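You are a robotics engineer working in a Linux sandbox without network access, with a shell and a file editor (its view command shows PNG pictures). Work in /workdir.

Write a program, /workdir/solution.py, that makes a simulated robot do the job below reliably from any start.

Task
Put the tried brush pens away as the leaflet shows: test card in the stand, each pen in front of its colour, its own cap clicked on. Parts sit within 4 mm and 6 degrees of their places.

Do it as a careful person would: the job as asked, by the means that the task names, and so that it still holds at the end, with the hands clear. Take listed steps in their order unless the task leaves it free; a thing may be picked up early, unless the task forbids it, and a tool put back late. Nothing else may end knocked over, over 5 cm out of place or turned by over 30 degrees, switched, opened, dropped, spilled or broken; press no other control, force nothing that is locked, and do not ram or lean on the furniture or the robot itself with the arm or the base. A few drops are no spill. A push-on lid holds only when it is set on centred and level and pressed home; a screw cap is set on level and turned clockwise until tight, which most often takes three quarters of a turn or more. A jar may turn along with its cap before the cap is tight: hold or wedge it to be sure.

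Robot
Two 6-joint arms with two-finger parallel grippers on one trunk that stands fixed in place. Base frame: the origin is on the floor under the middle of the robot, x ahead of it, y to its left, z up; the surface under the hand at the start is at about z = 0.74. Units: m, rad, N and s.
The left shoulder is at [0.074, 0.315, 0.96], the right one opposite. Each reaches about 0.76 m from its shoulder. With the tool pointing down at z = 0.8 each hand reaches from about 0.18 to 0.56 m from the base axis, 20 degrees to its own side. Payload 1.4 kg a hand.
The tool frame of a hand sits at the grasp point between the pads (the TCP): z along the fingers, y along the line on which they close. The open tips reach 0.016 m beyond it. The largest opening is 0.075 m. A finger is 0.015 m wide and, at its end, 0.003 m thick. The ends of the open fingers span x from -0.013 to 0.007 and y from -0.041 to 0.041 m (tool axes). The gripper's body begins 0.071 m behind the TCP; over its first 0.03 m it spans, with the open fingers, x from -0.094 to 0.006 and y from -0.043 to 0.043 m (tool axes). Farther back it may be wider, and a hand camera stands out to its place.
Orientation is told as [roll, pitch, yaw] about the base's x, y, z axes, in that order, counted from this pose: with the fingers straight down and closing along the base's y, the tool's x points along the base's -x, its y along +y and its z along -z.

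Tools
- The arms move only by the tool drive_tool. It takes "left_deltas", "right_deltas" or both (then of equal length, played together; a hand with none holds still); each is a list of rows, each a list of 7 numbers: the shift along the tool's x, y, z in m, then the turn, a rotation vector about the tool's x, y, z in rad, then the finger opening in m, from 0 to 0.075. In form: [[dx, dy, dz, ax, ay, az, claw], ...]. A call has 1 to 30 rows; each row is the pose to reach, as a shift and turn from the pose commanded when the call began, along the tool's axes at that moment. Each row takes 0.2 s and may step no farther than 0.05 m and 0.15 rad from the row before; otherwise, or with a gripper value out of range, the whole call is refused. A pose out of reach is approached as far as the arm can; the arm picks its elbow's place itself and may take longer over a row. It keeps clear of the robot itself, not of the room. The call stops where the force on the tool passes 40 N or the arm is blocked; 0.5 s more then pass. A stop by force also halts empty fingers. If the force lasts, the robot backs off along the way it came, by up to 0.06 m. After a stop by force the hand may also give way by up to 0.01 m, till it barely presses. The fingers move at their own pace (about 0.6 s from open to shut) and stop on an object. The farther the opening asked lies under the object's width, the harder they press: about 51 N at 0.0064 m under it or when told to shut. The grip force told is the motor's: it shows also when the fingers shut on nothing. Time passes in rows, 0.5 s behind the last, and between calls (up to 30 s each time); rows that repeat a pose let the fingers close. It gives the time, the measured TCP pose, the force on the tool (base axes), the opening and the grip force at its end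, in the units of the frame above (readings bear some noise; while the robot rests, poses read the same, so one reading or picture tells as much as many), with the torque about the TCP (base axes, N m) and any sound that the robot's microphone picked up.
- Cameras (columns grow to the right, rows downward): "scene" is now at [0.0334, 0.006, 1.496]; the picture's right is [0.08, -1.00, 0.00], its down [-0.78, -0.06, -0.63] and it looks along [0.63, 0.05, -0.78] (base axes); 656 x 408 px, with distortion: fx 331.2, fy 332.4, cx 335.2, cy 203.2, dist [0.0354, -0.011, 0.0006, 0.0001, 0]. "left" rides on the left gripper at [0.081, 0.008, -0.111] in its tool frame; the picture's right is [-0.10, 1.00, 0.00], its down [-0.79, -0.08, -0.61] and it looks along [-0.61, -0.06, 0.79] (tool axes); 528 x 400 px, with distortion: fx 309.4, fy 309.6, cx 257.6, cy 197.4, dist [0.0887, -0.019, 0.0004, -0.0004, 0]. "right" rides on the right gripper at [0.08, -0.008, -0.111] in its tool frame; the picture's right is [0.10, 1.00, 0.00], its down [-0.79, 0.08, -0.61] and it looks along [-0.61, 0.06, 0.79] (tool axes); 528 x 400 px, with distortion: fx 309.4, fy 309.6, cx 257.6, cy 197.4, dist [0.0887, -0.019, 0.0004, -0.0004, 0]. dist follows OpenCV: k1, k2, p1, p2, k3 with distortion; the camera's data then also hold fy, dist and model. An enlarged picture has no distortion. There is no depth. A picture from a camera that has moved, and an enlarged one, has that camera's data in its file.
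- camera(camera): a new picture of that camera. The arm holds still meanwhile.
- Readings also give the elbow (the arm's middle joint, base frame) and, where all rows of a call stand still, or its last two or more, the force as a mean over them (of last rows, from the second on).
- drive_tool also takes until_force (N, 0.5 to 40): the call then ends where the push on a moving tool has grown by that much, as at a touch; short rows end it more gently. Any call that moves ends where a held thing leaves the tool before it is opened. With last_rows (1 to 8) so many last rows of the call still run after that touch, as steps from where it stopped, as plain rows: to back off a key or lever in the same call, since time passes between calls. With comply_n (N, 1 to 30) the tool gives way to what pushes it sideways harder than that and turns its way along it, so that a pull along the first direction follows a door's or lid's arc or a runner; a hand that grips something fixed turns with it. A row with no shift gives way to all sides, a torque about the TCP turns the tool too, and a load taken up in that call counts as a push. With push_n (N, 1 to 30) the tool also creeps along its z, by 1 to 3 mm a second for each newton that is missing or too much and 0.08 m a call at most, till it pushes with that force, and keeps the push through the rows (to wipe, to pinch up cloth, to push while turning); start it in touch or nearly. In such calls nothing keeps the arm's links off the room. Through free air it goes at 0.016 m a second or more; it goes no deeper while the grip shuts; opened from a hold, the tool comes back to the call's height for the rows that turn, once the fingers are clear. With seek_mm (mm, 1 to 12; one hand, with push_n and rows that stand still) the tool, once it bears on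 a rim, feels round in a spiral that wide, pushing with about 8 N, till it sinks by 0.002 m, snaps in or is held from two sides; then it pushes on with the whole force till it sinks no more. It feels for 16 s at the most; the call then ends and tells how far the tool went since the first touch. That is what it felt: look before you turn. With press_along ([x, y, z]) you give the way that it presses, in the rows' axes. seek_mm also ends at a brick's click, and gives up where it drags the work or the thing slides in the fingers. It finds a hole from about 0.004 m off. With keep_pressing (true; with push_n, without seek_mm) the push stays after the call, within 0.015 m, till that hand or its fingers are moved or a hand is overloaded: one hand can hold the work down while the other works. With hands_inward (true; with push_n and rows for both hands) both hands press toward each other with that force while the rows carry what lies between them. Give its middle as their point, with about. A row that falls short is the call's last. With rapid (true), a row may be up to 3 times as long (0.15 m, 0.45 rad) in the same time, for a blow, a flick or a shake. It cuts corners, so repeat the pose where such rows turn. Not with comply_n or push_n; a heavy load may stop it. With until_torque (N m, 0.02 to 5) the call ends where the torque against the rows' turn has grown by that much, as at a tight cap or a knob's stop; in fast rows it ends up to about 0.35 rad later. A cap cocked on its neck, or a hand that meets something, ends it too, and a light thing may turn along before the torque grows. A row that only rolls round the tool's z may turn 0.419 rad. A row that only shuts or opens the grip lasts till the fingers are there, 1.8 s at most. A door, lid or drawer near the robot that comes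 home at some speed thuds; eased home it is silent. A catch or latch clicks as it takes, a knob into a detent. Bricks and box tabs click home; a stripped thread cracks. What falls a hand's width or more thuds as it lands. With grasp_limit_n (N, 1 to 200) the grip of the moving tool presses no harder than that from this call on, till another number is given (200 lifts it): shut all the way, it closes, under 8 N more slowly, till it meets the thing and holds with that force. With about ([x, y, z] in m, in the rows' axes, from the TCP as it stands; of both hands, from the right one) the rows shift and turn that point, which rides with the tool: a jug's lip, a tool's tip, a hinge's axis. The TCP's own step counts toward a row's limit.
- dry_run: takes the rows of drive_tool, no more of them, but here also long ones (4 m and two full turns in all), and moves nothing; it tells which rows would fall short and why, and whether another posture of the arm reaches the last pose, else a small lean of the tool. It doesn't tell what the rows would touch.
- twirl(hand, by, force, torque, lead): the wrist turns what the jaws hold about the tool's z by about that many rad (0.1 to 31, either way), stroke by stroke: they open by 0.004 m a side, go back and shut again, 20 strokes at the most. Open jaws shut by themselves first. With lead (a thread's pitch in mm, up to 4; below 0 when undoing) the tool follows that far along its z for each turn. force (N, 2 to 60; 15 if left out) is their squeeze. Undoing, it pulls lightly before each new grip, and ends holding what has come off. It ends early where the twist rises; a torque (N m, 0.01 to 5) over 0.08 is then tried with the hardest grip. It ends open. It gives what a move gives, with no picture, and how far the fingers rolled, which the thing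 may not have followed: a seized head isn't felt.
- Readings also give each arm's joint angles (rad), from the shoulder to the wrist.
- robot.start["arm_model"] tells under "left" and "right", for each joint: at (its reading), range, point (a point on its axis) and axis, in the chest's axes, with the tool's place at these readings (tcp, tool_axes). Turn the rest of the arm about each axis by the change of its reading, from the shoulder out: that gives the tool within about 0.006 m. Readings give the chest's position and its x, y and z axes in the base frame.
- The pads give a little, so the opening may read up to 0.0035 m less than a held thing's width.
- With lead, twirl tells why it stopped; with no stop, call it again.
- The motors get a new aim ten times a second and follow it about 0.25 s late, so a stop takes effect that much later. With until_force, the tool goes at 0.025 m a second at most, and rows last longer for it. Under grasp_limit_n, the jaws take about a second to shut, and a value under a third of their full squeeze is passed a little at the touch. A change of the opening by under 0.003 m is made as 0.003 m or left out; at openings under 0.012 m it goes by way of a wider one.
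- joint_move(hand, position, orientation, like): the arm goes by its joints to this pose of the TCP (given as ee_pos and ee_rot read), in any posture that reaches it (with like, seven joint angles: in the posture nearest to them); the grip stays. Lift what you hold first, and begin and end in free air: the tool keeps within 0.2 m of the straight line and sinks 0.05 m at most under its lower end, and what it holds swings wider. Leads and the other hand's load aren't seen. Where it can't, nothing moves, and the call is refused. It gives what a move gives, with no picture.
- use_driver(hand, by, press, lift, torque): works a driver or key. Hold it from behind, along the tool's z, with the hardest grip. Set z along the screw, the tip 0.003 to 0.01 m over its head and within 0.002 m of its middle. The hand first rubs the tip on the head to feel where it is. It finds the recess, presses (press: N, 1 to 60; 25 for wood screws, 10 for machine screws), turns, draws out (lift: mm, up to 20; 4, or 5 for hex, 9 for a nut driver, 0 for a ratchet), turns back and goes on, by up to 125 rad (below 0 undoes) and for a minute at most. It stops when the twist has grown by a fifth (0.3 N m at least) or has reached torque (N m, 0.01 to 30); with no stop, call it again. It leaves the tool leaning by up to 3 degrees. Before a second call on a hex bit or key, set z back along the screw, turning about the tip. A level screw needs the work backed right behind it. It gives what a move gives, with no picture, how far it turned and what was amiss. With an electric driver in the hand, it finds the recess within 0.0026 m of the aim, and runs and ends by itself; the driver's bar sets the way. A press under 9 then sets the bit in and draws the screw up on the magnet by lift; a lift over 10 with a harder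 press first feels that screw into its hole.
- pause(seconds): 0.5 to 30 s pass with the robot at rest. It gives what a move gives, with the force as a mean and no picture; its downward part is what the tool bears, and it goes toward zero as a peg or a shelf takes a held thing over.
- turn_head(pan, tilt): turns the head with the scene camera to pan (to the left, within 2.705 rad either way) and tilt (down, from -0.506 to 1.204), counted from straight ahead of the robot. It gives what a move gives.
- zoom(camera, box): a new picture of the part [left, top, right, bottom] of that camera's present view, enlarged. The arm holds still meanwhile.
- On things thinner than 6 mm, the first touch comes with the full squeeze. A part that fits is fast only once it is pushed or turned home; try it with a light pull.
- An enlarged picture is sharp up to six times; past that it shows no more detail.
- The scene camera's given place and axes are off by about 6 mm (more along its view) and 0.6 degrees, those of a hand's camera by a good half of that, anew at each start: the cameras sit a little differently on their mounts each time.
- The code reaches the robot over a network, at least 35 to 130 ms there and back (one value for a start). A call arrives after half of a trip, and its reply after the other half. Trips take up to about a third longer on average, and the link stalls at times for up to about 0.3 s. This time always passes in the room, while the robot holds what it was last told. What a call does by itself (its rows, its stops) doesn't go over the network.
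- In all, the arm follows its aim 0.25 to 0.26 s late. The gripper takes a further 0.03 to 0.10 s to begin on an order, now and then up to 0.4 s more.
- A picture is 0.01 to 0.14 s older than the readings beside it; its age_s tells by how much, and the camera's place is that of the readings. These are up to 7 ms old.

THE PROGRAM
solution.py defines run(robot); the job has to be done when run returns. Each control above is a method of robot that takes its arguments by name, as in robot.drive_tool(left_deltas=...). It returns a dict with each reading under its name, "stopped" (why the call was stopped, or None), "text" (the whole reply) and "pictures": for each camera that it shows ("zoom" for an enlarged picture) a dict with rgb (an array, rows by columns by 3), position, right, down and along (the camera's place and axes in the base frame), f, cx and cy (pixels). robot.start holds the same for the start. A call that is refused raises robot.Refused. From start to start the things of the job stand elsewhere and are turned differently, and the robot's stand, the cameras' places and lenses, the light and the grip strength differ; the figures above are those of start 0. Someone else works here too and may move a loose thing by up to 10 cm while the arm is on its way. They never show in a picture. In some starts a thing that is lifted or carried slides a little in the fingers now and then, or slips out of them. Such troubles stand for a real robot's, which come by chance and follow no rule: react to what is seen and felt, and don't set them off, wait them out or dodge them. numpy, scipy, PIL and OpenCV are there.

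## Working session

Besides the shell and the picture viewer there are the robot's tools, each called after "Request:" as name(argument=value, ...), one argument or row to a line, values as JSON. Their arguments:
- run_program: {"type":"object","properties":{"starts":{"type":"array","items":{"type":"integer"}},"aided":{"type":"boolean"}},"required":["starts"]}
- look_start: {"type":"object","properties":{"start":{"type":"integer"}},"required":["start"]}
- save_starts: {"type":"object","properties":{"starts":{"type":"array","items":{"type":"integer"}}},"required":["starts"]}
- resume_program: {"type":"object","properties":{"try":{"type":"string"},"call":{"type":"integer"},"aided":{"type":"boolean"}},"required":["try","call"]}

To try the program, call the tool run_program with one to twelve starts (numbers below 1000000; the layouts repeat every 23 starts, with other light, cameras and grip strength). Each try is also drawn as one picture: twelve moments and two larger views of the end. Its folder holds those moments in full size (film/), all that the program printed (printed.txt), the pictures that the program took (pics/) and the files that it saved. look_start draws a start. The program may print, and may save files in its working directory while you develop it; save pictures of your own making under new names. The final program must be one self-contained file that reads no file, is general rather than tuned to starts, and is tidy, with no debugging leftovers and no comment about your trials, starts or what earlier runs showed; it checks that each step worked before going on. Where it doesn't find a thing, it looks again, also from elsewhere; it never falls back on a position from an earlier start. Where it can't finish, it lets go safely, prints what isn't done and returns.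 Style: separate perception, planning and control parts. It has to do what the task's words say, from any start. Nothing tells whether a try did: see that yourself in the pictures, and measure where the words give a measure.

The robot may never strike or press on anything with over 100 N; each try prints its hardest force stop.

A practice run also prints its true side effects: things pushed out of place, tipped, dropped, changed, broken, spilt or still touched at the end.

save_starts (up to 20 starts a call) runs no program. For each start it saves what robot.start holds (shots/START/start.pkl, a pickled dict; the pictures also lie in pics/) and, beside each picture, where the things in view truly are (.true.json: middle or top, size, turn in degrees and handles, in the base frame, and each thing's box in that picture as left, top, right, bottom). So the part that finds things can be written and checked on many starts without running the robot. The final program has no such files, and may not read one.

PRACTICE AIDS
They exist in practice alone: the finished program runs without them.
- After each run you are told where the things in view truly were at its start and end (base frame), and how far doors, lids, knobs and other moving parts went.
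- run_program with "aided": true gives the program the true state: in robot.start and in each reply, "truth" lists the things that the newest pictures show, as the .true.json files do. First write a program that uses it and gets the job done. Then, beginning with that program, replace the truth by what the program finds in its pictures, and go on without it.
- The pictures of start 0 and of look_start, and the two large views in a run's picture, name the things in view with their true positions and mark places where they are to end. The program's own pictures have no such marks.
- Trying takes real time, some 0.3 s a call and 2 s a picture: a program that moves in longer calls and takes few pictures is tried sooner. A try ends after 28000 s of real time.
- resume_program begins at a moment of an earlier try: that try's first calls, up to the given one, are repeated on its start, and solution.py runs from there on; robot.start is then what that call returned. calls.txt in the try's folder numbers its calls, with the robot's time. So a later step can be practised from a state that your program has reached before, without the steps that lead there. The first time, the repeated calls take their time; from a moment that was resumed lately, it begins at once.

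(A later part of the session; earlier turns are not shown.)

```bash
cd /workdir; cat parts/20_vision.py
```

```text
# =============================================================================
# Perception
# =============================================================================

# Hue, half the range of hues (degrees) and least saturation.
COLOURS = {"red": (0, 13, 0.50), "orange": (24, 9, 0.68), "yellow": (50, 14, 0.57),
           "green": (120, 42, 0.38), "blue": (226, 14, 0.45), "purple": (278, 32, 0.38)}
WOOD = (38, 17, 0.32)


def project_with_lens(lens, points):
    """Pixels of points, given in the camera's frame, in its plain picture."""
    xy = points[..., :2] / np.maximum(points[..., 2:], 1e-3)
    r2 = np.minimum(dot(xy, xy), 2.0)[..., None]
    xy = xy * (1 + lens["dist"][0] * r2 + lens["dist"][1] * r2 ** 2)
    return xy * [lens["f"], lens["fy"]] + [lens["cx"], lens["cy"]]


class View:
    """An enlarged, white-balanced picture, with its camera's pose in the world.

    The screen is the shape of what is known to stand in the way, and the slack is how far
    the camera's pose may be off sideways.
    """

    def __init__(self, picture, frame, white=(1.0, 1.0, 1.0), screen=Shape(), camera="scene"):
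        self.f = picture["f"]
        self.centre = np.array([picture["cx"], picture["cy"]])
        self.rgb = cv2.GaussianBlur(picture["rgb"].astype(np.float32), (0, 0), 0.8) / np.float32(white) / 255
        self.size = np.array(self.rgb.shape[1::-1])
        self.frame = frame
        self.screen = screen
        self.camera = camera
        self.slack = 0.002 if camera == "scene" else 0.001
        self.tints = {}

    @property
    def eye(self):
        return self.frame[:3, 3]

    def local(self, points):
        return (points - self.eye) @ self.frame[:3, :3]

    def project(self, points):
        local = self.local(points)
        return local[..., :2] / np.maximum(local[..., 2:], 1e-3) * self.f + self.centre

    def pixels_per_metre(self, points):
        return self.f / np.maximum(self.local(points)[..., 2], 1e-3)

    def ray(self, pixels):
        xy = (np.asarray(pixels) - self.centre) / self.f
        return unit(np.concatenate([xy, np.ones(xy.shape[:-1] + (1,))], -1) @ self.frame[:3, :3].T)

    def at_height(self, pixels, z):
        ray = self.ray(pixels)
        return self.eye + ray * ((z - self.eye[2]) / ray[..., 2:])

    def holds(self, pixels, border=2.0):
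        return ((pixels > border) & (pixels < self.size - 1 - border)).all(-1)

    def shows(self, points, margin=0.001):
        """Which points lie in the picture and not behind the screen."""
        return (self.holds(self.project(points)) & (self.local(points)[:, 2] > 0.02)
                & ~self.screen.hides(self.eye, points, margin))

    def sample(self, pixels, image=None):
        """Values of the picture at an array (rows, columns, 2) of pixels."""
        pixels = np.asarray(pixels, np.float32)
        return cv2.remap(self.rgb if image is None else image, pixels[..., 0], pixels[..., 1],
                         cv2.INTER_LINEAR,
                         borderMode=cv2.BORDER_REPLICATE if image is None else cv2.BORDER_CONSTANT)

    def tint(self, colour):
        """How surely each pixel has a colour, "any" of them, or that of "wood"."""
        if colour == "any":
            return np.max([self.tint(name) for name in COLOURS], axis=0)
        if colour not in self.tints:
            middle, half, least = WOOD if colour == "wood" else COLOURS[colour]
            hue, saturation, value = cv2.split(cv2.cvtColor(self.rgb, cv2.COLOR_RGB2HSV))
            off = abs((hue - middle + 180) % 360 - 180)
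            self.tints[colour] = (np.clip((half - off) / 4 + 0.5, 0, 1) * np.clip(value / 0.04 - 1.5, 0, 1)
                                  * np.clip((saturation - least) / 0.08 + 0.5, 0, 1))
        return self.tints[colour]

    def filled(self, colour, point):
        """The tint with gaps closed that are as small as the white marks on a part at a point."""
        size = 2 * int(np.clip(0.0035 * self.pixels_per_metre(point), 1, 15)) + 1
        if (colour, size) not in self.tints:
            brush = cv2.getStructuringElement(cv2.MORPH_ELLIPSE, (size, size))
            self.tints[colour, size] = cv2.morphologyEx(self.tint(colour), cv2.MORPH_CLOSE, brush)
        return self.tints[colour, size]


def white_of(pictures):
    """A camera's colour cast, from the bright, pale parts of its pictures."""
    rgb = np.vstack([p["rgb"][::4, ::4].reshape(-1, 3) for p in pictures]).astype(float) + 1
    level = rgb.mean(1)
    usable = rgb[(level > np.percentile(level, 45)) & (rgb.max(1) < 250)]
    if len(usable) < 200:
        usable = rgb[level > np.percentile(level, 45)]
    white = np.median(usable / usable.mean(1, keepdims=True), axis=0)
    return white * np.percentile(level, 75) / 200


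# ---- fitting outlines to edges

def profiles(view, pixels, normals, reach, image=None):
    """The picture along each outward normal, every half pixel, and the offsets."""
    offsets = np.arange(-math.ceil(reach + 6), math.ceil(reach + 6) + 0.1, 0.5)
    return view.sample(pixels[:, None] + offsets[:, None] * normals[:, None], image), offsets


def colour_steps(rgb):
    steps = np.zeros(rgb.shape[:2])
    steps[:, 2:-2] = norm(rgb[:, 4:] - rgb[:, :-4])
    return steps


def peak_of(strength, offsets):
    """Where each row is greatest, between samples, and the index there."""
    index = np.clip(strength.argmax(1), 1, len(offsets) - 2)
    rows = np.arange(len(index))
    a, b, c = (strength[rows, index + k] for k in (-1, 0, 1))
    shift = np.clip((a - c) / np.minimum(2 * (a - 2 * b + c), -1e-9), -1, 1)
    return offsets[index] + shift * (offsets[1] - offsets[0]), index


def beside(values, index, shift):
    return values[np.arange(len(index)), np.clip(index + shift, 0, values.shape[1] - 1)]


def dark_edges(view, pixels, normals, reach):
    """The edges where something dark gives way to the stand's pale top."""
    rgb, offsets = profiles(view, pixels, normals, reach.max())
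    grey = rgb.mean(-1)
    rise = np.zeros_like(grey)
    rise[:, 2:-2] = grey[:, 4:] - grey[:, :-4]
    found, index = peak_of(rise * (abs(offsets) <= reach[:, None] + 0.5), offsets)
    inner, outer = beside(grey, index, -3), beside(rgb, index, 5)
    pale = (outer.min(1) > 0.6 * outer.max(1)) & (outer.mean(1) > 0.35)
    return found, pale & (inner < 0.87 * outer.mean(1)) & (abs(found) <= reach + 0.5)


def any_edges(view, pixels, normals, reach):
    """The strongest change of colour along each normal."""
    rgb, offsets = profiles(view, pixels, normals, reach.max())
    steps = colour_steps(rgb)
    found, index = peak_of(steps * (abs(offsets) <= reach[:, None] + 0.5), offsets)
    return found, (beside(steps, index, 0) > 0.04) & (abs(found) <= reach)


def edges_of(colour):
    """A finder of the edges where a colour ends."""

    def find(view, pixels, normals, reach):
        rgb, offsets = profiles(view, pixels, normals, reach.max())
        tint = profiles(view, pixels, normals, reach.max(), view.tint(colour))[0]
        sums = np.cumsum(tint, 1)
        fall = np.zeros_like(tint)
        fall[:, 8:-8] = (2 * sums[:, 8:-8] - sums[:, :-16] - sums[:, 16:]) / 8
        nearness = np.clip(1 - 0.3 * (offsets / (reach[:, None] + 1.5)) ** 2, 0, 1)
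        rough, index = peak_of(fall * nearness * (abs(offsets) <= reach[:, None] + 1.5), offsets)
        window = abs(offsets - rough[:, None] - 0.7) <= 2.3
        found = peak_of(colour_steps(rgb) * window, offsets)[0]
        return found, (beside(fall, index, 0) > 0.4) & (abs(found) <= reach + 1)

    return find


class Fit:
    """The result of fit_outline: parameters, their covariance, and the edges that agree."""

    def __init__(self, x, covariance, agree, sought):
        self.x, self.covariance, self.agree, self.sought = x, covariance, agree, sought

    @property
    def support(self):
        return sum(a.sum() for a in self.agree) / max(1, sum(s.sum() for s in self.sought))

    @property
    def count(self):
        return int(sum(a.sum() for a in self.agree))


def fit_outline(views, outline, find_edges, spread, reaches, noise=0.0002, start=0.0):
    """Fit parameters x, known to be zero within a spread, so that an outline meets edges.

    outline(x, view) gives points, a second point along the outline for each, one inside it,
    and which of them to seek. The search narrows through the reaches (in metres).
    """
    spread = np.asarray(spread, float)
    x, prior = np.zeros(len(spread)) + start, np.diag(1 / spread ** 2)
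    hessian, agree, sought = prior, [], []
    for reach in reaches:
        terms, sought = [], []
        for view in views:
            points, onward, inside, wanted = outline(x, view)
            pixels, scale = view.project(points), view.pixels_per_metre(points)
            normals = unit(view.project(onward) - pixels)[:, ::-1] * [1, -1]
            normals *= np.where(dot(normals, view.project(inside) - pixels) > 0, -1, 1)[:, None]
            wanted = wanted & view.shows(points)
            found, valid = np.zeros(len(points)), np.zeros(len(points), bool)
            if wanted.any():
                found[wanted], valid[wanted] = find_edges(
                    view, pixels[wanted], normals[wanted], np.clip(reach * scale[wanted], 1.5, 60))
            terms.append((view, normals, dot(pixels, normals) + found, valid, scale))
            sought.append(wanted)

        def misses(at):
            return np.concatenate([(dot(view.project(outline(at, view)[0]), normals) - edge) / scale
                                   for view, normals, edge, _, scale in terms])

        valid = np.concatenate([term[3] for term in terms])
        sigma = noise + 0.35 / np.concatenate([term[4] for term in terms])
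        miss = misses(x)
        steps = np.diag(np.minimum(spread, 1e-3) * 0.02)
        slopes = np.stack([(misses(x + step) - miss) / step.sum() for step in steps], 1)
        change = np.zeros(len(x))
        for tolerance in (reach, reach / 2, reach / 4, reach / 6):
            weight = valid / (1 + ((miss + slopes @ change) / np.maximum(tolerance, 1.5 * sigma)) ** 2) ** 2
            weight = weight / (2 * sigma) ** 2
            hessian = prior + slopes.T @ (slopes * weight[:, None])
            change = -np.linalg.solve(hessian, prior @ x + slopes.T @ (weight * miss))
        x = x + change
        good = valid & (abs(miss + slopes @ change) < 2 * sigma)
        agree = np.split(good, np.cumsum([len(s) for s in sought])[:-1])
    return Fit(x, np.linalg.inv(hessian), agree, sought)


# ---- the stand

SLOT, BORDER = 6, 7


def stand_outline():
    """Edges on the stand's top: points, onward points, inside points, and to what each
    belongs (a hole's number, SLOT or BORDER)."""
    angles = np.linspace(0, 2 * math.pi, 20, endpoint=False)
    ring = np.c_[np.cos(angles), np.sin(angles), 0 * angles]
    pieces = [(hole + HOLE_RADIUS * ring, ring, i) for i, hole in enumerate(HOLES)]
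    for x, side, owner in ((SLOT_X - SLOT_WIDTH / 2, -1, SLOT), (SLOT_X + SLOT_WIDTH / 2, 1, SLOT),
                           (STAND_FRONT, -1, BORDER), (STAND_BACK, 1, BORDER)):
        pieces.append((np.linspace([x, -0.121, 0], [x, 0.121, 0], 30), [[side, 0, 0]] * 30, owner))
    for side in (-1, 1):
        y = side * STAND_LENGTH / 2
        pieces.append((np.linspace([-0.012, y, 0], [0.047, y, 0], 10), [[0, side, 0]] * 10, BORDER))
    points, outward = (np.vstack([piece[i] for piece in pieces]) for i in (0, 1))
    owners = np.concatenate([[owner] * len(piece) for piece, _, owner in pieces])
    return (points, points + 1e-4 * np.cross(UP, outward), points - 1e-3 * outward), owners


STAND_EDGES, STAND_OWNERS = stand_outline()


def find_holes(view, low, high):
    """The pixels of the six holes, left to right, sought between two corners; or None."""
    step = 0.001
    x, y = np.meshgrid(np.arange(low[0], high[0], step), np.arange(low[1], high[1], step), indexing="ij")
    ground = np.stack([x, y, np.full(x.shape, STAND_Z)], -1)
    grey = cv2.GaussianBlur(view.sample(view.project(ground)).mean(-1), (0, 0), 1.0)
    around = cv2.morphologyEx(grey, cv2.MORPH_CLOSE, cv2.getStructuringElement(cv2.MORPH_ELLIPSE, (25, 25)))
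    dark = cv2.morphologyEx((grey < 0.74 * around).astype(np.uint8), cv2.MORPH_OPEN, np.ones((5, 5)))
    _, _, stats, centres = cv2.connectedComponentsWithStats(dark)
    round_ones = ((stats[:, 4] > 50) & (stats[:, 2:4].max(1) < 25)
                  & (stats[:, 4] > 0.55 * stats[:, 2] * stats[:, 3]))
    spots = np.asarray(low) + step * centres[round_ones][:, ::-1]
    best, least = None, 0.005
    for first, last in itertools.permutations(spots, 2):
        span = first - last
        if 0.165 < span[1] < 0.265 and abs(span[0]) < 0.7 * span[1]:
            distances = norm(np.linspace(first, last, 6)[:, None] - spots)
            if distances.min(1).max() < least:
                best, least = spots[distances.argmin(1)], distances.min(1).max()
    return None if best is None else view.project(np.c_[best, np.full(6, STAND_Z)])


def register_on_stand(view, stand, shift, turn, reaches):
    """Correct a view's pose, known to a shift and a turn, by the stand's edges.

    The holes and the slot are sought first, then the border too. Returns the last fit.
    """
    given = view.frame

    def outline(x, _):
        seen = given @ inverse(given @ nudge(x)) @ stand
        return [place(seen, points) for points in STAND_EDGES] + [wanted]

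    spread = [shift] * 3 + [turn] * 3
    wanted = STAND_OWNERS != BORDER
    fit = fit_outline([view], outline, dark_edges, spread, reaches, noise=0.00005)
    wanted = np.ones_like(wanted)
    fit = fit_outline([view], outline, any_edges, spread, (0.0012, 0.0008), noise=0.00005, start=fit.x)
    view.frame = given @ nudge(fit.x)
    return fit


def register_near(view, stand, point):
    """Correct a hand's view by what it shows of the stand; its slack then holds near a point."""
    fit = register_on_stand(view, stand, 0.0015, 0.004, (0.003, 0.002, 0.0015))
    sight = view.local(point)
    slopes = across(np.vstack([np.eye(3), np.cross(np.eye(3), sight)]), unit(sight))
    view.slack = 0.0002 + math.sqrt(np.trace(slopes.T @ fit.covariance @ slopes) / 2)


def follow_stand(view, stand):
    """The pose of the stand, which may have slid a little, from a view of known pose."""
    def moved(x):
        return stand @ pose(about(2, x[2]), [x[0], x[1], 0.0])

    def outline(x, _):
        return [place(moved(x), points) for points in STAND_EDGES] + [STAND_OWNERS != BORDER]

    fit = fit_outline([view], outline, dark_edges, [0.004, 0.004, 0.03], (0.005, 0.003, 0.002, 0.001), 0.00005)
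    return moved(fit.x) if fit.count > 30 else stand


def sight_stand(view, stand):
    """The pose of a roughly known camera from the whole stand, and its covariance; or None."""
    pixels = find_holes(view, stand[:2, 3] - [0.12, 0.22], stand[:2, 3] + [0.12, 0.22])
    if pixels is None:
        return None
    rough, spread = view.frame, np.array([0.012] * 3 + [0.06] * 3)

    def misses(x):
        view.frame = rough @ nudge(x * spread)
        return np.r_[(view.project(place(stand, HOLES)) - pixels).ravel(), x]

    view.frame = rough @ nudge(least_squares(misses, np.zeros(6)).x * spread)
    fit = register_on_stand(view, stand, 0.03, 0.15, (0.006, 0.004, 0.002, 0.0015))
    return (view.frame, fit.covariance) if fit.count > 170 else None


def locate_stand(view):
    """The stand's level pose in a view of the head camera, or None."""
    pixels = find_holes(view, (0.3, -0.5), (0.9, 0.5))
    if pixels is None:
        return None
    holes = view.at_height(pixels, STAND_Z)
    along = holes[0] - holes[-1]
    return pose(about(2, math.atan2(-along[0], along[1])), holes.mean(0))


def calibrate(arm, sightings):
    """Fit an arm's errors to sightings: joint readings, camera pose and its covariance.

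    Returns each sighting's remaining miss in standard deviations.
    """
    joints, frames, covariances = (np.array(part) for part in zip(*sightings))
    wobble = np.diag(np.array([0.0006] * 3 + [0.002] * 3) ** 2)
    whiten = np.linalg.inv(np.linalg.cholesky(covariances + wobble))

    def misses(x):
        arm.errors = Arm.USUAL_ERRORS + x * Arm.ERROR_SPREAD
        miss = gap(np.eye(4), inverse(frames) @ arm.camera(joints))
        return np.r_[(whiten @ miss[..., None]).ravel(), x]

    start = (arm.errors - Arm.USUAL_ERRORS) / Arm.ERROR_SPREAD
    x = least_squares(misses, start, max_nfev=15).x
    x = least_squares(misses, x, loss="soft_l1", f_scale=2.5, max_nfev=15).x
    return np.sqrt((misses(x)[:-len(x)].reshape(-1, 6) ** 2).mean(1))
```

```bash
cd /workdir; cat parts/25_things.py parts/30_paths.py
```

```text
# ---- pens, caps and the card
#
# A pen's frame lies at its butt and a cap's at its mouth, with z up as they end in the stand.
# The card's lies in the middle of its lower edge, with z up and x out of its back.

class Cylinder:
    """A pen or a cap: a coloured body, maybe with a thinner point on it."""

    def __init__(self, name, radius, body, length):
        self.name, self.radius, self.body, self.length = name, radius, body, length
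        self.width, self.samples = 2 * radius, int(body / 0.002)
        self.middle = np.array([0.0, 0.0, body / 2])
        self.corners = box_corners([-radius, -radius, 0], [radius, radius, length])
        self.shape = rod([0, 0, 0], [0, 0, body], radius)
        if length > body:
            self.shape += rod([0, 0, body], [0, 0, length], 0.004)

    def bearings(self, frames, view):
        """The axis, the way across it and the way toward the eye that is square to it."""
        axis = frames[..., :3, 2]
        toward = unit(across(view.eye - frames[..., :3, 3], axis))
        return axis, np.cross(axis, toward), toward

    def probes(self, frames, view):
        """Points that should show the colour, and points just outside that should not."""
        axis, side, _ = (v[:, None] for v in self.bearings(frames, view))
        base, r = frames[:, None, :3, 3], self.radius
        along = np.linspace(0.004, self.body - 0.004, 8)[:, None]
        inner = [base + along * axis + share * r * side for share in (-0.65, 0.0, 0.65)]
        outer = [base + along * axis + share * r * side for share in (-1.4, 1.4)]
        for end, sign in ((base, -1), (base + self.body * axis, 1)):
            sight = unit(view.eye - end)
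            onward, bulge = sign * unit(across(axis, sight)), r * abs(dot(axis, sight))[..., None]
            shares = np.array([-0.35, -0.12, 0.12, 0.35])[:, None]
            inner.append(end + (bulge - 0.002) * onward + shares * r * side)
            outer.append(end + (bulge + 0.0025) * onward + shares * r * side)
        return np.concatenate(inner, 1), np.concatenate(outer, 1)

    def outline(self, frame, view):
        """The body's outline as the view shows it, in the form that fit_outline takes."""
        axis, side, toward = self.bearings(frame, view)
        line = frame[:3, 3] + np.linspace(0.003, self.body - 0.003, self.samples)[:, None] * axis
        lean = self.radius / norm(across(view.eye - line[0], axis))
        points = [line + self.radius * (sign * math.sqrt(max(0, 1 - lean ** 2)) * side + lean * toward)
                  for sign in (-1, 1)]
        onward, inside = [p + 1e-4 * axis for p in points], [line, line]
        angles = np.linspace(-1.1, 1.1, 11)[:, None]
        for end, sign in ((frame[:3, 3], -1), (frame[:3, 3] + self.body * axis, 1)):
            bulge = -np.sign(dot(view.eye - end, sign * axis)) * toward
            for target, turned in ((points, angles), (onward, angles + 0.01)):
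                target.append(end + (self.radius - 0.0003) * (np.cos(turned) * bulge + np.sin(turned) * side))
            inside.append(np.tile(end - sign * 0.01 * axis, (len(angles), 1)))
        points = np.vstack(points)
        return points, np.vstack(onward), np.vstack(inside), np.ones(len(points), bool)

    def marking(self, frame, view, colour):
        """How well the white marks and the point show where this way round has them."""
        _, side, toward = self.bearings(frame, view)

        def seen(low, high, depth):
            heights = np.linspace(low, high, 16)[:, None, None] * frame[:3, 2]
            angles = np.linspace(-0.6, 0.6, 5)[:, None]
            points = frame[:3, 3] + heights + depth * (np.cos(angles) * toward + np.sin(angles) * side)
            rgb = view.sample(view.project(points))
            shown = view.shows(points.reshape(-1, 3)).reshape(points.shape[:2])
            paleness = rgb.min(-1) / np.maximum(rgb.max(-1), 0.01)
            return paleness * shown, view.sample(view.project(points), view.tint(colour)) * shown

        if self.length == self.body:
            ring = np.median(seen(0.001, 0.012, self.radius)[0], axis=1)
            return ring[3:12].max() - max(ring[:5].min(), ring[9:].min())
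        return (seen(0.06, 0.09, self.radius)[0].mean()
                + seen(self.length - 0.013, self.length - 0.004, 0.001)[1].mean())

    def reversed(self, frame):
        return frame @ pose(about(0, math.pi), [0, 0, self.body])


class Card:
    """The test card, known by its six squares of colour."""

    name = "card"
    width = CARD_THICKNESS
    SQUARE = np.array([[0, 0.016, 0.0154], [0, -0.016, 0.0174], [0, -0.0154, -0.0154], [0, 0.0154, -0.0174]])
    middle = np.array([0.0, 0.0, CARD_HEIGHT / 2])
    corners = box_corners([-width / 2, -CARD_LENGTH / 2, 0], [width / 2, CARD_LENGTH / 2, CARD_HEIGHT])
    shape = block(corners[0], corners[-1], 0.01)
    squares = HOLES + [-width / 2, 0, 0.0826]

    def __init__(self):
        starts, ends = self.SQUARE, np.roll(self.SQUARE, 1, 0)
        line = (starts + np.linspace(0.13, 0.87, 5)[:, None, None] * (ends - starts)).reshape(-1, 3)
        onward = line + 0.01 * np.tile(ends - starts, (5, 1))
        self.edges, (self.inner, self.outer) = (
            [(self.squares[:, None] + points).reshape(-1, 3) for points in group]
            for group in ((line, onward, 0.9 * line), (0.65 * starts, 0.65 * (starts + ends))))

    def probes(self, frames, view):
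        return place(frames, self.inner), place(frames, self.outer)

    def outline(self, frame, view):
        facing = dot(unit(view.eye - place(frame, self.middle)), -frame[:3, 0]) > 0.15
        return [place(frame, points) for points in self.edges] + [np.full(len(self.edges[0]), facing)]

    def colours(self, frame, view):
        """The squares' colours from left to right; None unless each shows once."""
        pixels = view.project(place(frame, self.inner)).reshape(6, 4, 2)
        shares = np.array([view.sample(pixels, view.tint(name)).mean(1) for name in COLOURS])
        names = [list(COLOURS)[i] for i in shares.argmax(0)]
        return names if len(set(names)) == 6 and shares.max(0).min() > 0.3 else None


PEN = Cylinder("pen", 0.007, 0.0955, 0.132)
CAP = Cylinder("cap", 0.0075, 0.045, 0.045)
CARD = Card()


def likeness(views, kind, colour, frames):
    """How well a part at each frame fills its colour in the views; 1 at best."""
    total = 0.0
    for view in views:
        image = view.tint(colour) if kind is CARD else view.filled(colour, place(frames[0], kind.middle))
        inner, outer = (view.sample(view.project(points), image).mean(1) for points in kind.probes(frames, view))
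        total = total + inner - outer
    return total / len(views)


class Guess:
    """A part's pose, with its spread in shift and turn about the axes of a pivot frame."""

    def __init__(self, frame, pivot, shift, turn):
        self.frame, self.pivot = frame, pivot
        self.spread = np.r_[np.broadcast_to(shift, 3), np.broadcast_to(turn, 3)]

    def moved(self, x):
        return self.pivot @ nudge(x) @ inverse(self.pivot) @ self.frame


def search(views, kind, colour, guess, random):
    """The move from a guess that makes a part fill its colour best."""
    mean, covariance = np.zeros(6), np.eye(6) * 1.5
    for _ in range(7):
        x = np.vstack([mean, random.multivariate_normal(mean, covariance, 700)])
        score = likeness(views, kind, colour, guess.moved(x * guess.spread)) - 0.008 * dot(x, x)
        best = x[np.argsort(-score)[:40]]
        mean, covariance = best[:10].mean(0), 1.3 * np.cov(best.T) + 1e-4 * np.eye(6)
    return mean * guess.spread


def measure(views, kind, colour, guess, random=None):
    """A part's pose from its edges in some views, and the Fit.

    Each view may be off sideways by its slack, and may show the part a little thicker or
    thinner than it is. With `random`, a wide search comes first.
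    """
    spread = np.r_[guess.spread, np.ravel([[view.slack, view.slack, 0.00015] for view in views])]
    start = np.zeros(len(spread))
    if random is not None:
        start[:6] = search(views, kind, colour, guess, random)

    def outline(x, view):
        *aside, swell = x[6:].reshape(-1, 3)[views.index(view)]
        points, onward, inside, wanted = kind.outline(shifted(guess.moved(x[:6]), view.frame[:3, :2] @ aside), view)
        outward = swell * unit(points - inside)
        return points + outward, onward + outward, inside, wanted

    fit = fit_outline(views, outline, edges_of(colour), spread, (0.004, 0.003, 0.002, 0.001), 0.0001, start)
    return guess.moved(fit.x[:6]), fit


def right_way_round(views, kind, colour, frame):
    """A cylinder's frame or its reverse, as its marks tell, and how plainly they tell."""
    lead = sum(kind.marking(frame, view, colour) - kind.marking(kind.reversed(frame), view, colour)
               for view in views)
    return (frame if lead > 0 else kind.reversed(frame)), abs(lead)


def find_cylinders(view, kind, colour, screen):
    """Blobs that may be such a part on the table, best first: for each its likeness and
    its rough frames, lying and (for a cap) standing."""
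    centre = view.at_height(view.size / 2, TABLE_Z)
    scale = view.pixels_per_metre(centre)
    mask = cv2.morphologyEx((view.filled(colour, centre) > 0.5).astype(np.uint8), cv2.MORPH_OPEN,
                            np.ones((int(0.003 * scale) + 1,) * 2))
    _, _, stats, centres = cv2.connectedComponentsWithStats(mask)
    lying = [(about(2, yaw)[:, 0], TABLE_Z + 0.014) for yaw in np.arange(24) * math.pi / 24]
    postures = [lying] if kind is PEN else [lying, [(UP, BOARD_Z + kind.body / 2)]]
    found = []
    for area, centre in zip(stats[1:, 4] / scale ** 2, centres[1:]):
        spot = view.at_height(centre, TABLE_Z + 0.015)
        if 0.15 < area / (kind.width * kind.body) < 1.9 and not screen.hides(view.eye, spot[None])[0]:
            best = []
            for ways in postures:
                frames = np.array([upright_on(axis, view.at_height(centre, z) - share * kind.body * axis)
                                   for axis, z in ways for share in np.linspace(0.2, 0.8, 13)])
                scores = likeness([view], kind, colour, frames)
                best.append((scores.max(), frames[scores.argmax()]))
            best.sort(key=lambda item: -item[0])
            found.append((best[0][0], [frame for _, frame in best]))
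    return sorted(found, key=lambda item: -item[0])


def resting_guess(kind, frame, shift):
    """A guess for a part that rests on something: loose sideways, firm in height and tilt."""
    tilt = 0.02 if abs(frame[2, 2]) > 0.9 else 0.12 if kind is CAP else 0.04
    return Guess(frame, pose(position=place(frame, kind.middle)), [shift, shift, 0.004], [tilt, tilt, 0.15])


def card_guess(frame):
    """A guess for the card as it stands in its rest."""
    return Guess(frame, frame, [0.005, 0.005, 0.0005], [0.003, 0.02, 0.05])


def pin_down(views, kind, colour, frames, random):
    """The pose of a resting cylinder from its rough frames, and how well it fits (2 at best)."""
    results = []
    for frame in frames:
        if kind is CAP and frame[2, 2] > 0.9:
            frame = upright_on(UP, frame[:3, 3])
        frame, fit = measure(views, kind, colour, resting_guess(kind, frame, 0.005), random)
        seeing = [view for view in views if view.shows(place(frame, [kind.middle]))[0]]
        if seeing:
            if abs(frame[2, 2]) < 0.9:
                frame = right_way_round(seeing, kind, colour, frame)[0]
            results.append((frame, fit.support + likeness(seeing, kind, colour, frame[None])[0]))
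    return max(results, key=lambda result: result[1], default=(None, 0.0))


# ---- the things that stand about; their frames lie on the floor under their middles

BOARD_Z, CARD_REST_Z = 0.748, 0.746


def match_upright(view, image, points, weights, low, high, step):
    """The frame (x, y and yaw between low and high) at which weighted points of a thing
    gather most from an image, and how much."""
    low, high = np.array(low, float), np.array(high, float)
    steps = np.array([step, step, step / norm(points[:, :2]).max()])
    scale = view.pixels_per_metre(np.r_[(low + high)[:2] / 2, TABLE_Z])

    def ranked(places, share):
        blurred = cv2.GaussianBlur(image, (0, 0), max(0.4 * share * step * scale, 0.8))
        frames = pose(about(2, places[:, 2]), places * [1, 1, 0])
        scores = np.concatenate([view.sample(view.project(place(some, points)), blurred) @ weights
                                 for some in np.array_split(frames, 1 + len(frames) // 2000)])
        return places[np.argsort(-scores)], scores.max()

    def grid(low, high, share):
        return np.array(list(itertools.product(*map(np.arange, low, high + 1e-9, share * steps))))

    places, results = ranked(grid(low, high, 1), 1)[0], []
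    for _ in range(5):
        best, places = places[0], places[abs((places - places[0]) / steps).max(1) > 1.5]
        for share in (1 / 3, 1 / 9):
            finer, score = ranked(grid(best - 4 * share * steps, best + 4 * share * steps, share), share)
            best = finer[0]
        results.append((pose(about(2, best[2]), best * [1, 1, 0]), score))
    return max(results, key=lambda result: result[1])


def weighted(inner, outer):
    return np.vstack([inner, outer]), np.r_[np.full(len(inner), 1 / len(inner)), np.full(len(outer), -1 / len(outer))]


def rectangle(half_x, half_y, z):
    corners = np.array([[-half_x, -half_y, z], [half_x, -half_y, z], [half_x, half_y, z], [-half_x, half_y, z]])
    return np.vstack([np.linspace(a, b, 8, endpoint=False) for a, b in zip(corners, np.roll(corners, 1, 0))])


class Board:
    """A wooden board of a known size, with fittings on it."""

    def __init__(self, half_x, half_y, z, fittings):
        self.corners = box_corners([-half_x, -half_y, TABLE_Z], [half_x, half_y, z])
        self.shape = sum(fittings, block(self.corners[0], self.corners[-1], 0.01))
        inner = np.vstack([rectangle(half_x - 0.004, half_y - 0.004, z), rectangle(half_x / 2, half_y / 2, z)[::2]])
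        self.pattern = weighted(inner, rectangle(half_x + 0.005, half_y + 0.005, z - 0.003))

    def find(self, view, near, reach):
        """Its frame within reach of a point, and its likeness."""
        image = np.maximum(view.tint("wood"), 0.5 * view.tint("any"))
        return match_upright(view, image, *self.pattern, [*near[:2] - reach, -1.6], [*near[:2] + reach, 1.6], 0.012)


PEN_REST = Board(0.045, 0.125, 0.745, [block([x - 0.006, -0.125, TABLE_Z], [x + 0.006, 0.125, 0.759], 0.008)
                                       for x in (-0.033, 0.033)])
PEG_BOARD = Board(0.045, 0.07, BOARD_Z, [rod([x, y, TABLE_Z], [x, y, 0.76], 0.0045)
                                         for x in (-0.025, 0.025) for y in (-0.05, 0.0, 0.05)])
CARD_REST = block([-0.027, -0.06, -0.006], [0.023, 0.06, 0.016])


def find_card(view, low, high):
    """The rough frame of the card standing in its rest, and its likeness."""
    raised = pose(position=[0, 0, CARD_REST_Z])
    points, weights = weighted(place(raised, CARD.inner), place(raised, CARD.outer))
    frame, score = match_upright(view, view.tint("any"), points, weights, [*low, -1.1], [*high, 1.1], 0.008)
    return frame @ raised, score


def on_leaflet(y, z):
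    """Points on the leaflet's leaning face."""
    y, z = np.broadcast_arrays(y, z)
    return np.stack([0.72 * (z - 0.873), y, z], -1).reshape(-1, 3)


LEAFLET_CORNERS = on_leaflet([[-0.215], [0.215]], [TABLE_Z, 1.01])
LEAFLET = Shape(hull(np.vstack([LEAFLET_CORNERS - [0.008, 0, 0], LEAFLET_CORNERS * [0, 1, 1] + [0.11, 0, 0]])),
                np.vstack([chain_of_balls(LEAFLET_CORNERS[a], LEAFLET_CORNERS[b], 0.005, 0.03)
                           for a, b in ((0, 1), (1, 3), (3, 2))]))


def find_leaflet(view, stand):
    """The frame of the leaflet behind the stand, from the lines between its pictures."""
    grey = view.rgb.mean(-1)
    size = 2 * int(0.003 * view.pixels_per_metre(stand[:3, 3])) + 1
    lines = np.minimum(1 - grey / cv2.morphologyEx(grey, cv2.MORPH_CLOSE, np.ones((size, size))), 0.1)
    columns, rows = np.array([[-0.206], [-0.069], [0.069], [0.206]]), np.array([[0.74], [0.75], [0.854]])
    inner, *outer = (np.vstack([on_leaflet(columns + aside, np.linspace(0.765, 0.945, 20)),
                                on_leaflet(np.linspace(-0.2, 0.2, 16), rows + aside)])
                     for aside in (0.0, -0.005, 0.005))
    x, y = stand[:2, 3]
    return match_upright(view, lines, *weighted(inner, np.vstack(outer)),
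                         [x + 0.13, y - 0.12, -0.3], [x + 0.33, y + 0.24, 0.3], 0.006)


# =============================================================================
# Planning
# =============================================================================

FREE_GAP = 0.022
ROOM = (Shape(hull(box_corners([-0.5, -1.5, 0.5], [1.5, 1.5, TABLE_Z])))
        + Shape(hull(box_corners([-0.3, -0.19, 0.6], [0.11, 0.19, 1.8])))
        + Shape(hull(box_corners([-0.5, 0.76, 0.5], [1.5, 1.5, 2.0])))
        + Shape(hull(box_corners([-0.5, -1.5, 0.5], [1.5, -0.76, 2.0]))))


def clearance(arm, q, shape, obstacles, reach=0.03):
    """The gap from an arm, with a shape on its tool, to the obstacles."""
    return np.minimum(shape.clearance(arm.tool(q), obstacles, reach), link_clearance(arm, q, obstacles))


def travel_between(a, b):
    """About how far the gripper's parts move between two tool poses."""
    step = gap(a, b)
    return norm(step[..., :3]) + 0.12 * norm(step[..., 3:])


def joint_distance(a, b):
    return norm((a - b) * [0.45, 0.45, 0.4, 0.24, 0.17, 0.1])


def find_path(arm, start, goal, shape, obstacles, random):
    """Joint waypoints from start to goal that keep clear, less so near a tight end."""
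    ends = arm.tool(np.array([start, goal]))
    end_gaps = clearance(arm, np.array([start, goal]), shape, obstacles)

    def is_clear(q):
        away = travel_between(ends[:, None], arm.tool(q))
        wanted = np.minimum((end_gaps[:, None] + 0.25 * away).min(0), FREE_GAP)
        return clearance(arm, q, shape, obstacles) > wanted - 0.002

    def passes(a, b):
        return is_clear(np.linspace(a, b, 3 + int(joint_distance(a, b) / 0.012))).all()

    if passes(start, goal):
        return [start, goal]
    backed = [shifted(end, up * UP - back * end[:3, 2]) for end in ends
              for up in (0.0, 0.03, 0.07, 0.14) for back in (0.0, 0.04, 0.1) if up + back > 0]
    vias, room = arm.solve(np.array(backed))
    drawn = start + random.random((120, 1)) * (goal - start) + random.normal(0, 0.3, (120, 6))
    drawn = np.clip(drawn - [0, 0.15, 0, 0, 0, 0], Arm.LOW + 0.12, Arm.HIGH - 0.12)
    nodes = np.vstack([vias[room > 0.03], drawn])
    nodes = np.vstack([start, goal, nodes[is_clear(nodes)][:70]])
    lengths, proven = joint_distance(nodes[:, None], nodes) + 0.05, set()
    for _ in range(400):
        before = dijkstra(lengths, indices=0, return_predecessors=True)[1]
        if before[1] < 0:
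            break
        route = [1]
        for _ in nodes:
            if route[0] != 0:
                route.insert(0, before[route[0]])
        for a, b in zip(route, route[1:]):
            if (a, b) not in proven and not passes(nodes[a], nodes[b]):
                lengths[a, b] = lengths[b, a] = np.inf
                break
            proven.add((a, b))
        else:
            return list(nodes[route])
    raise Setback("no clear way for the %s hand" % arm.hand)


def looking_at(arm, target, eyes, rolls, rise):
    """Tool poses that put the hand's camera at the eyes, with the target `rise` rad above
    the picture's middle, where the fingers don't hide it."""
    sight = target - eyes
    yaw, dip = np.arctan2(sight[:, 1], sight[:, 0]), np.arctan2(-sight[:, 2], norm(sight[:, :2]))
    level = about(2, yaw) @ about(1, dip) @ about(0, rolls) @ axes([0, 1, 0], [0, 0, 1], [1, 0, 0])
    return pose(level @ about(0, -rise), eyes) @ inverse(arm.mount)


def viewpoints(arm, lens, points, shape, obstacles, random, distances, least_gap, count=1500):
    """Joints at which the hand's camera sees all the points, clear of the obstacles."""
    target = points.mean(0)
    bearing = math.atan2(*(arm.origin - target)[1::-1]) + random.uniform(-1.4, 1.4, count)
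    height = random.uniform(0.35, 1.5, count)
    toward = np.c_[np.cos(bearing) * np.cos(height), np.sin(bearing) * np.cos(height), np.sin(height)]
    eyes = target + toward * random.uniform(*distances, (count, 1))
    tools = looking_at(arm, target, eyes, random.uniform(-2.2, 2.2, count), random.uniform(0.0, 0.45, count))
    q, room = arm.solve(tools)
    q, tools = q[room > 0.12], tools[room > 0.12]
    pixels = project_with_lens(lens, place(inverse(tools @ arm.mount), points))
    size = np.array(lens["rgb"].shape[1::-1])
    inside = ((pixels > 25) & (pixels < size - 25)).all((1, 2))
    q, local = q[inside], place(inverse(tools[inside]), points)
    hidden = shape.hides(arm.mount[:3, 3], local.reshape(-1, 3), 0.004).reshape(local.shape[:2])
    q = q[~hidden.any(1)]
    return q[clearance(arm, q, shape, obstacles, least_gap + 0.005) > least_gap]


def most_telling(arm, taken, options, stand):
    """The option whose sighting of the stand adds most to those taken about the arm's errors."""
    q, kept = np.vstack([np.reshape(taken, (-1, 6)), options]), arm.errors
    stands = inverse(arm.camera(q)) @ stand
    slopes = []
    for step in np.diag(Arm.ERROR_SPREAD) * 0.01:
        arm.errors = kept + step
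        slopes.append(gap(stand, arm.camera(q) @ stands) / 0.01)
    arm.errors = kept
    slopes = np.stack(slopes, -1) / np.array([0.0006] * 3 + [0.003] * 3)[:, None]
    known, new = slopes[:len(taken)].reshape(-1, len(kept)), slopes[len(taken):]
    unknown = np.linalg.inv(np.eye(len(kept)) + known.T @ known)
    return int(np.argmax(np.linalg.slogdet(np.eye(6) + new @ unknown @ np.swapaxes(new, 1, 2))[1]))
```

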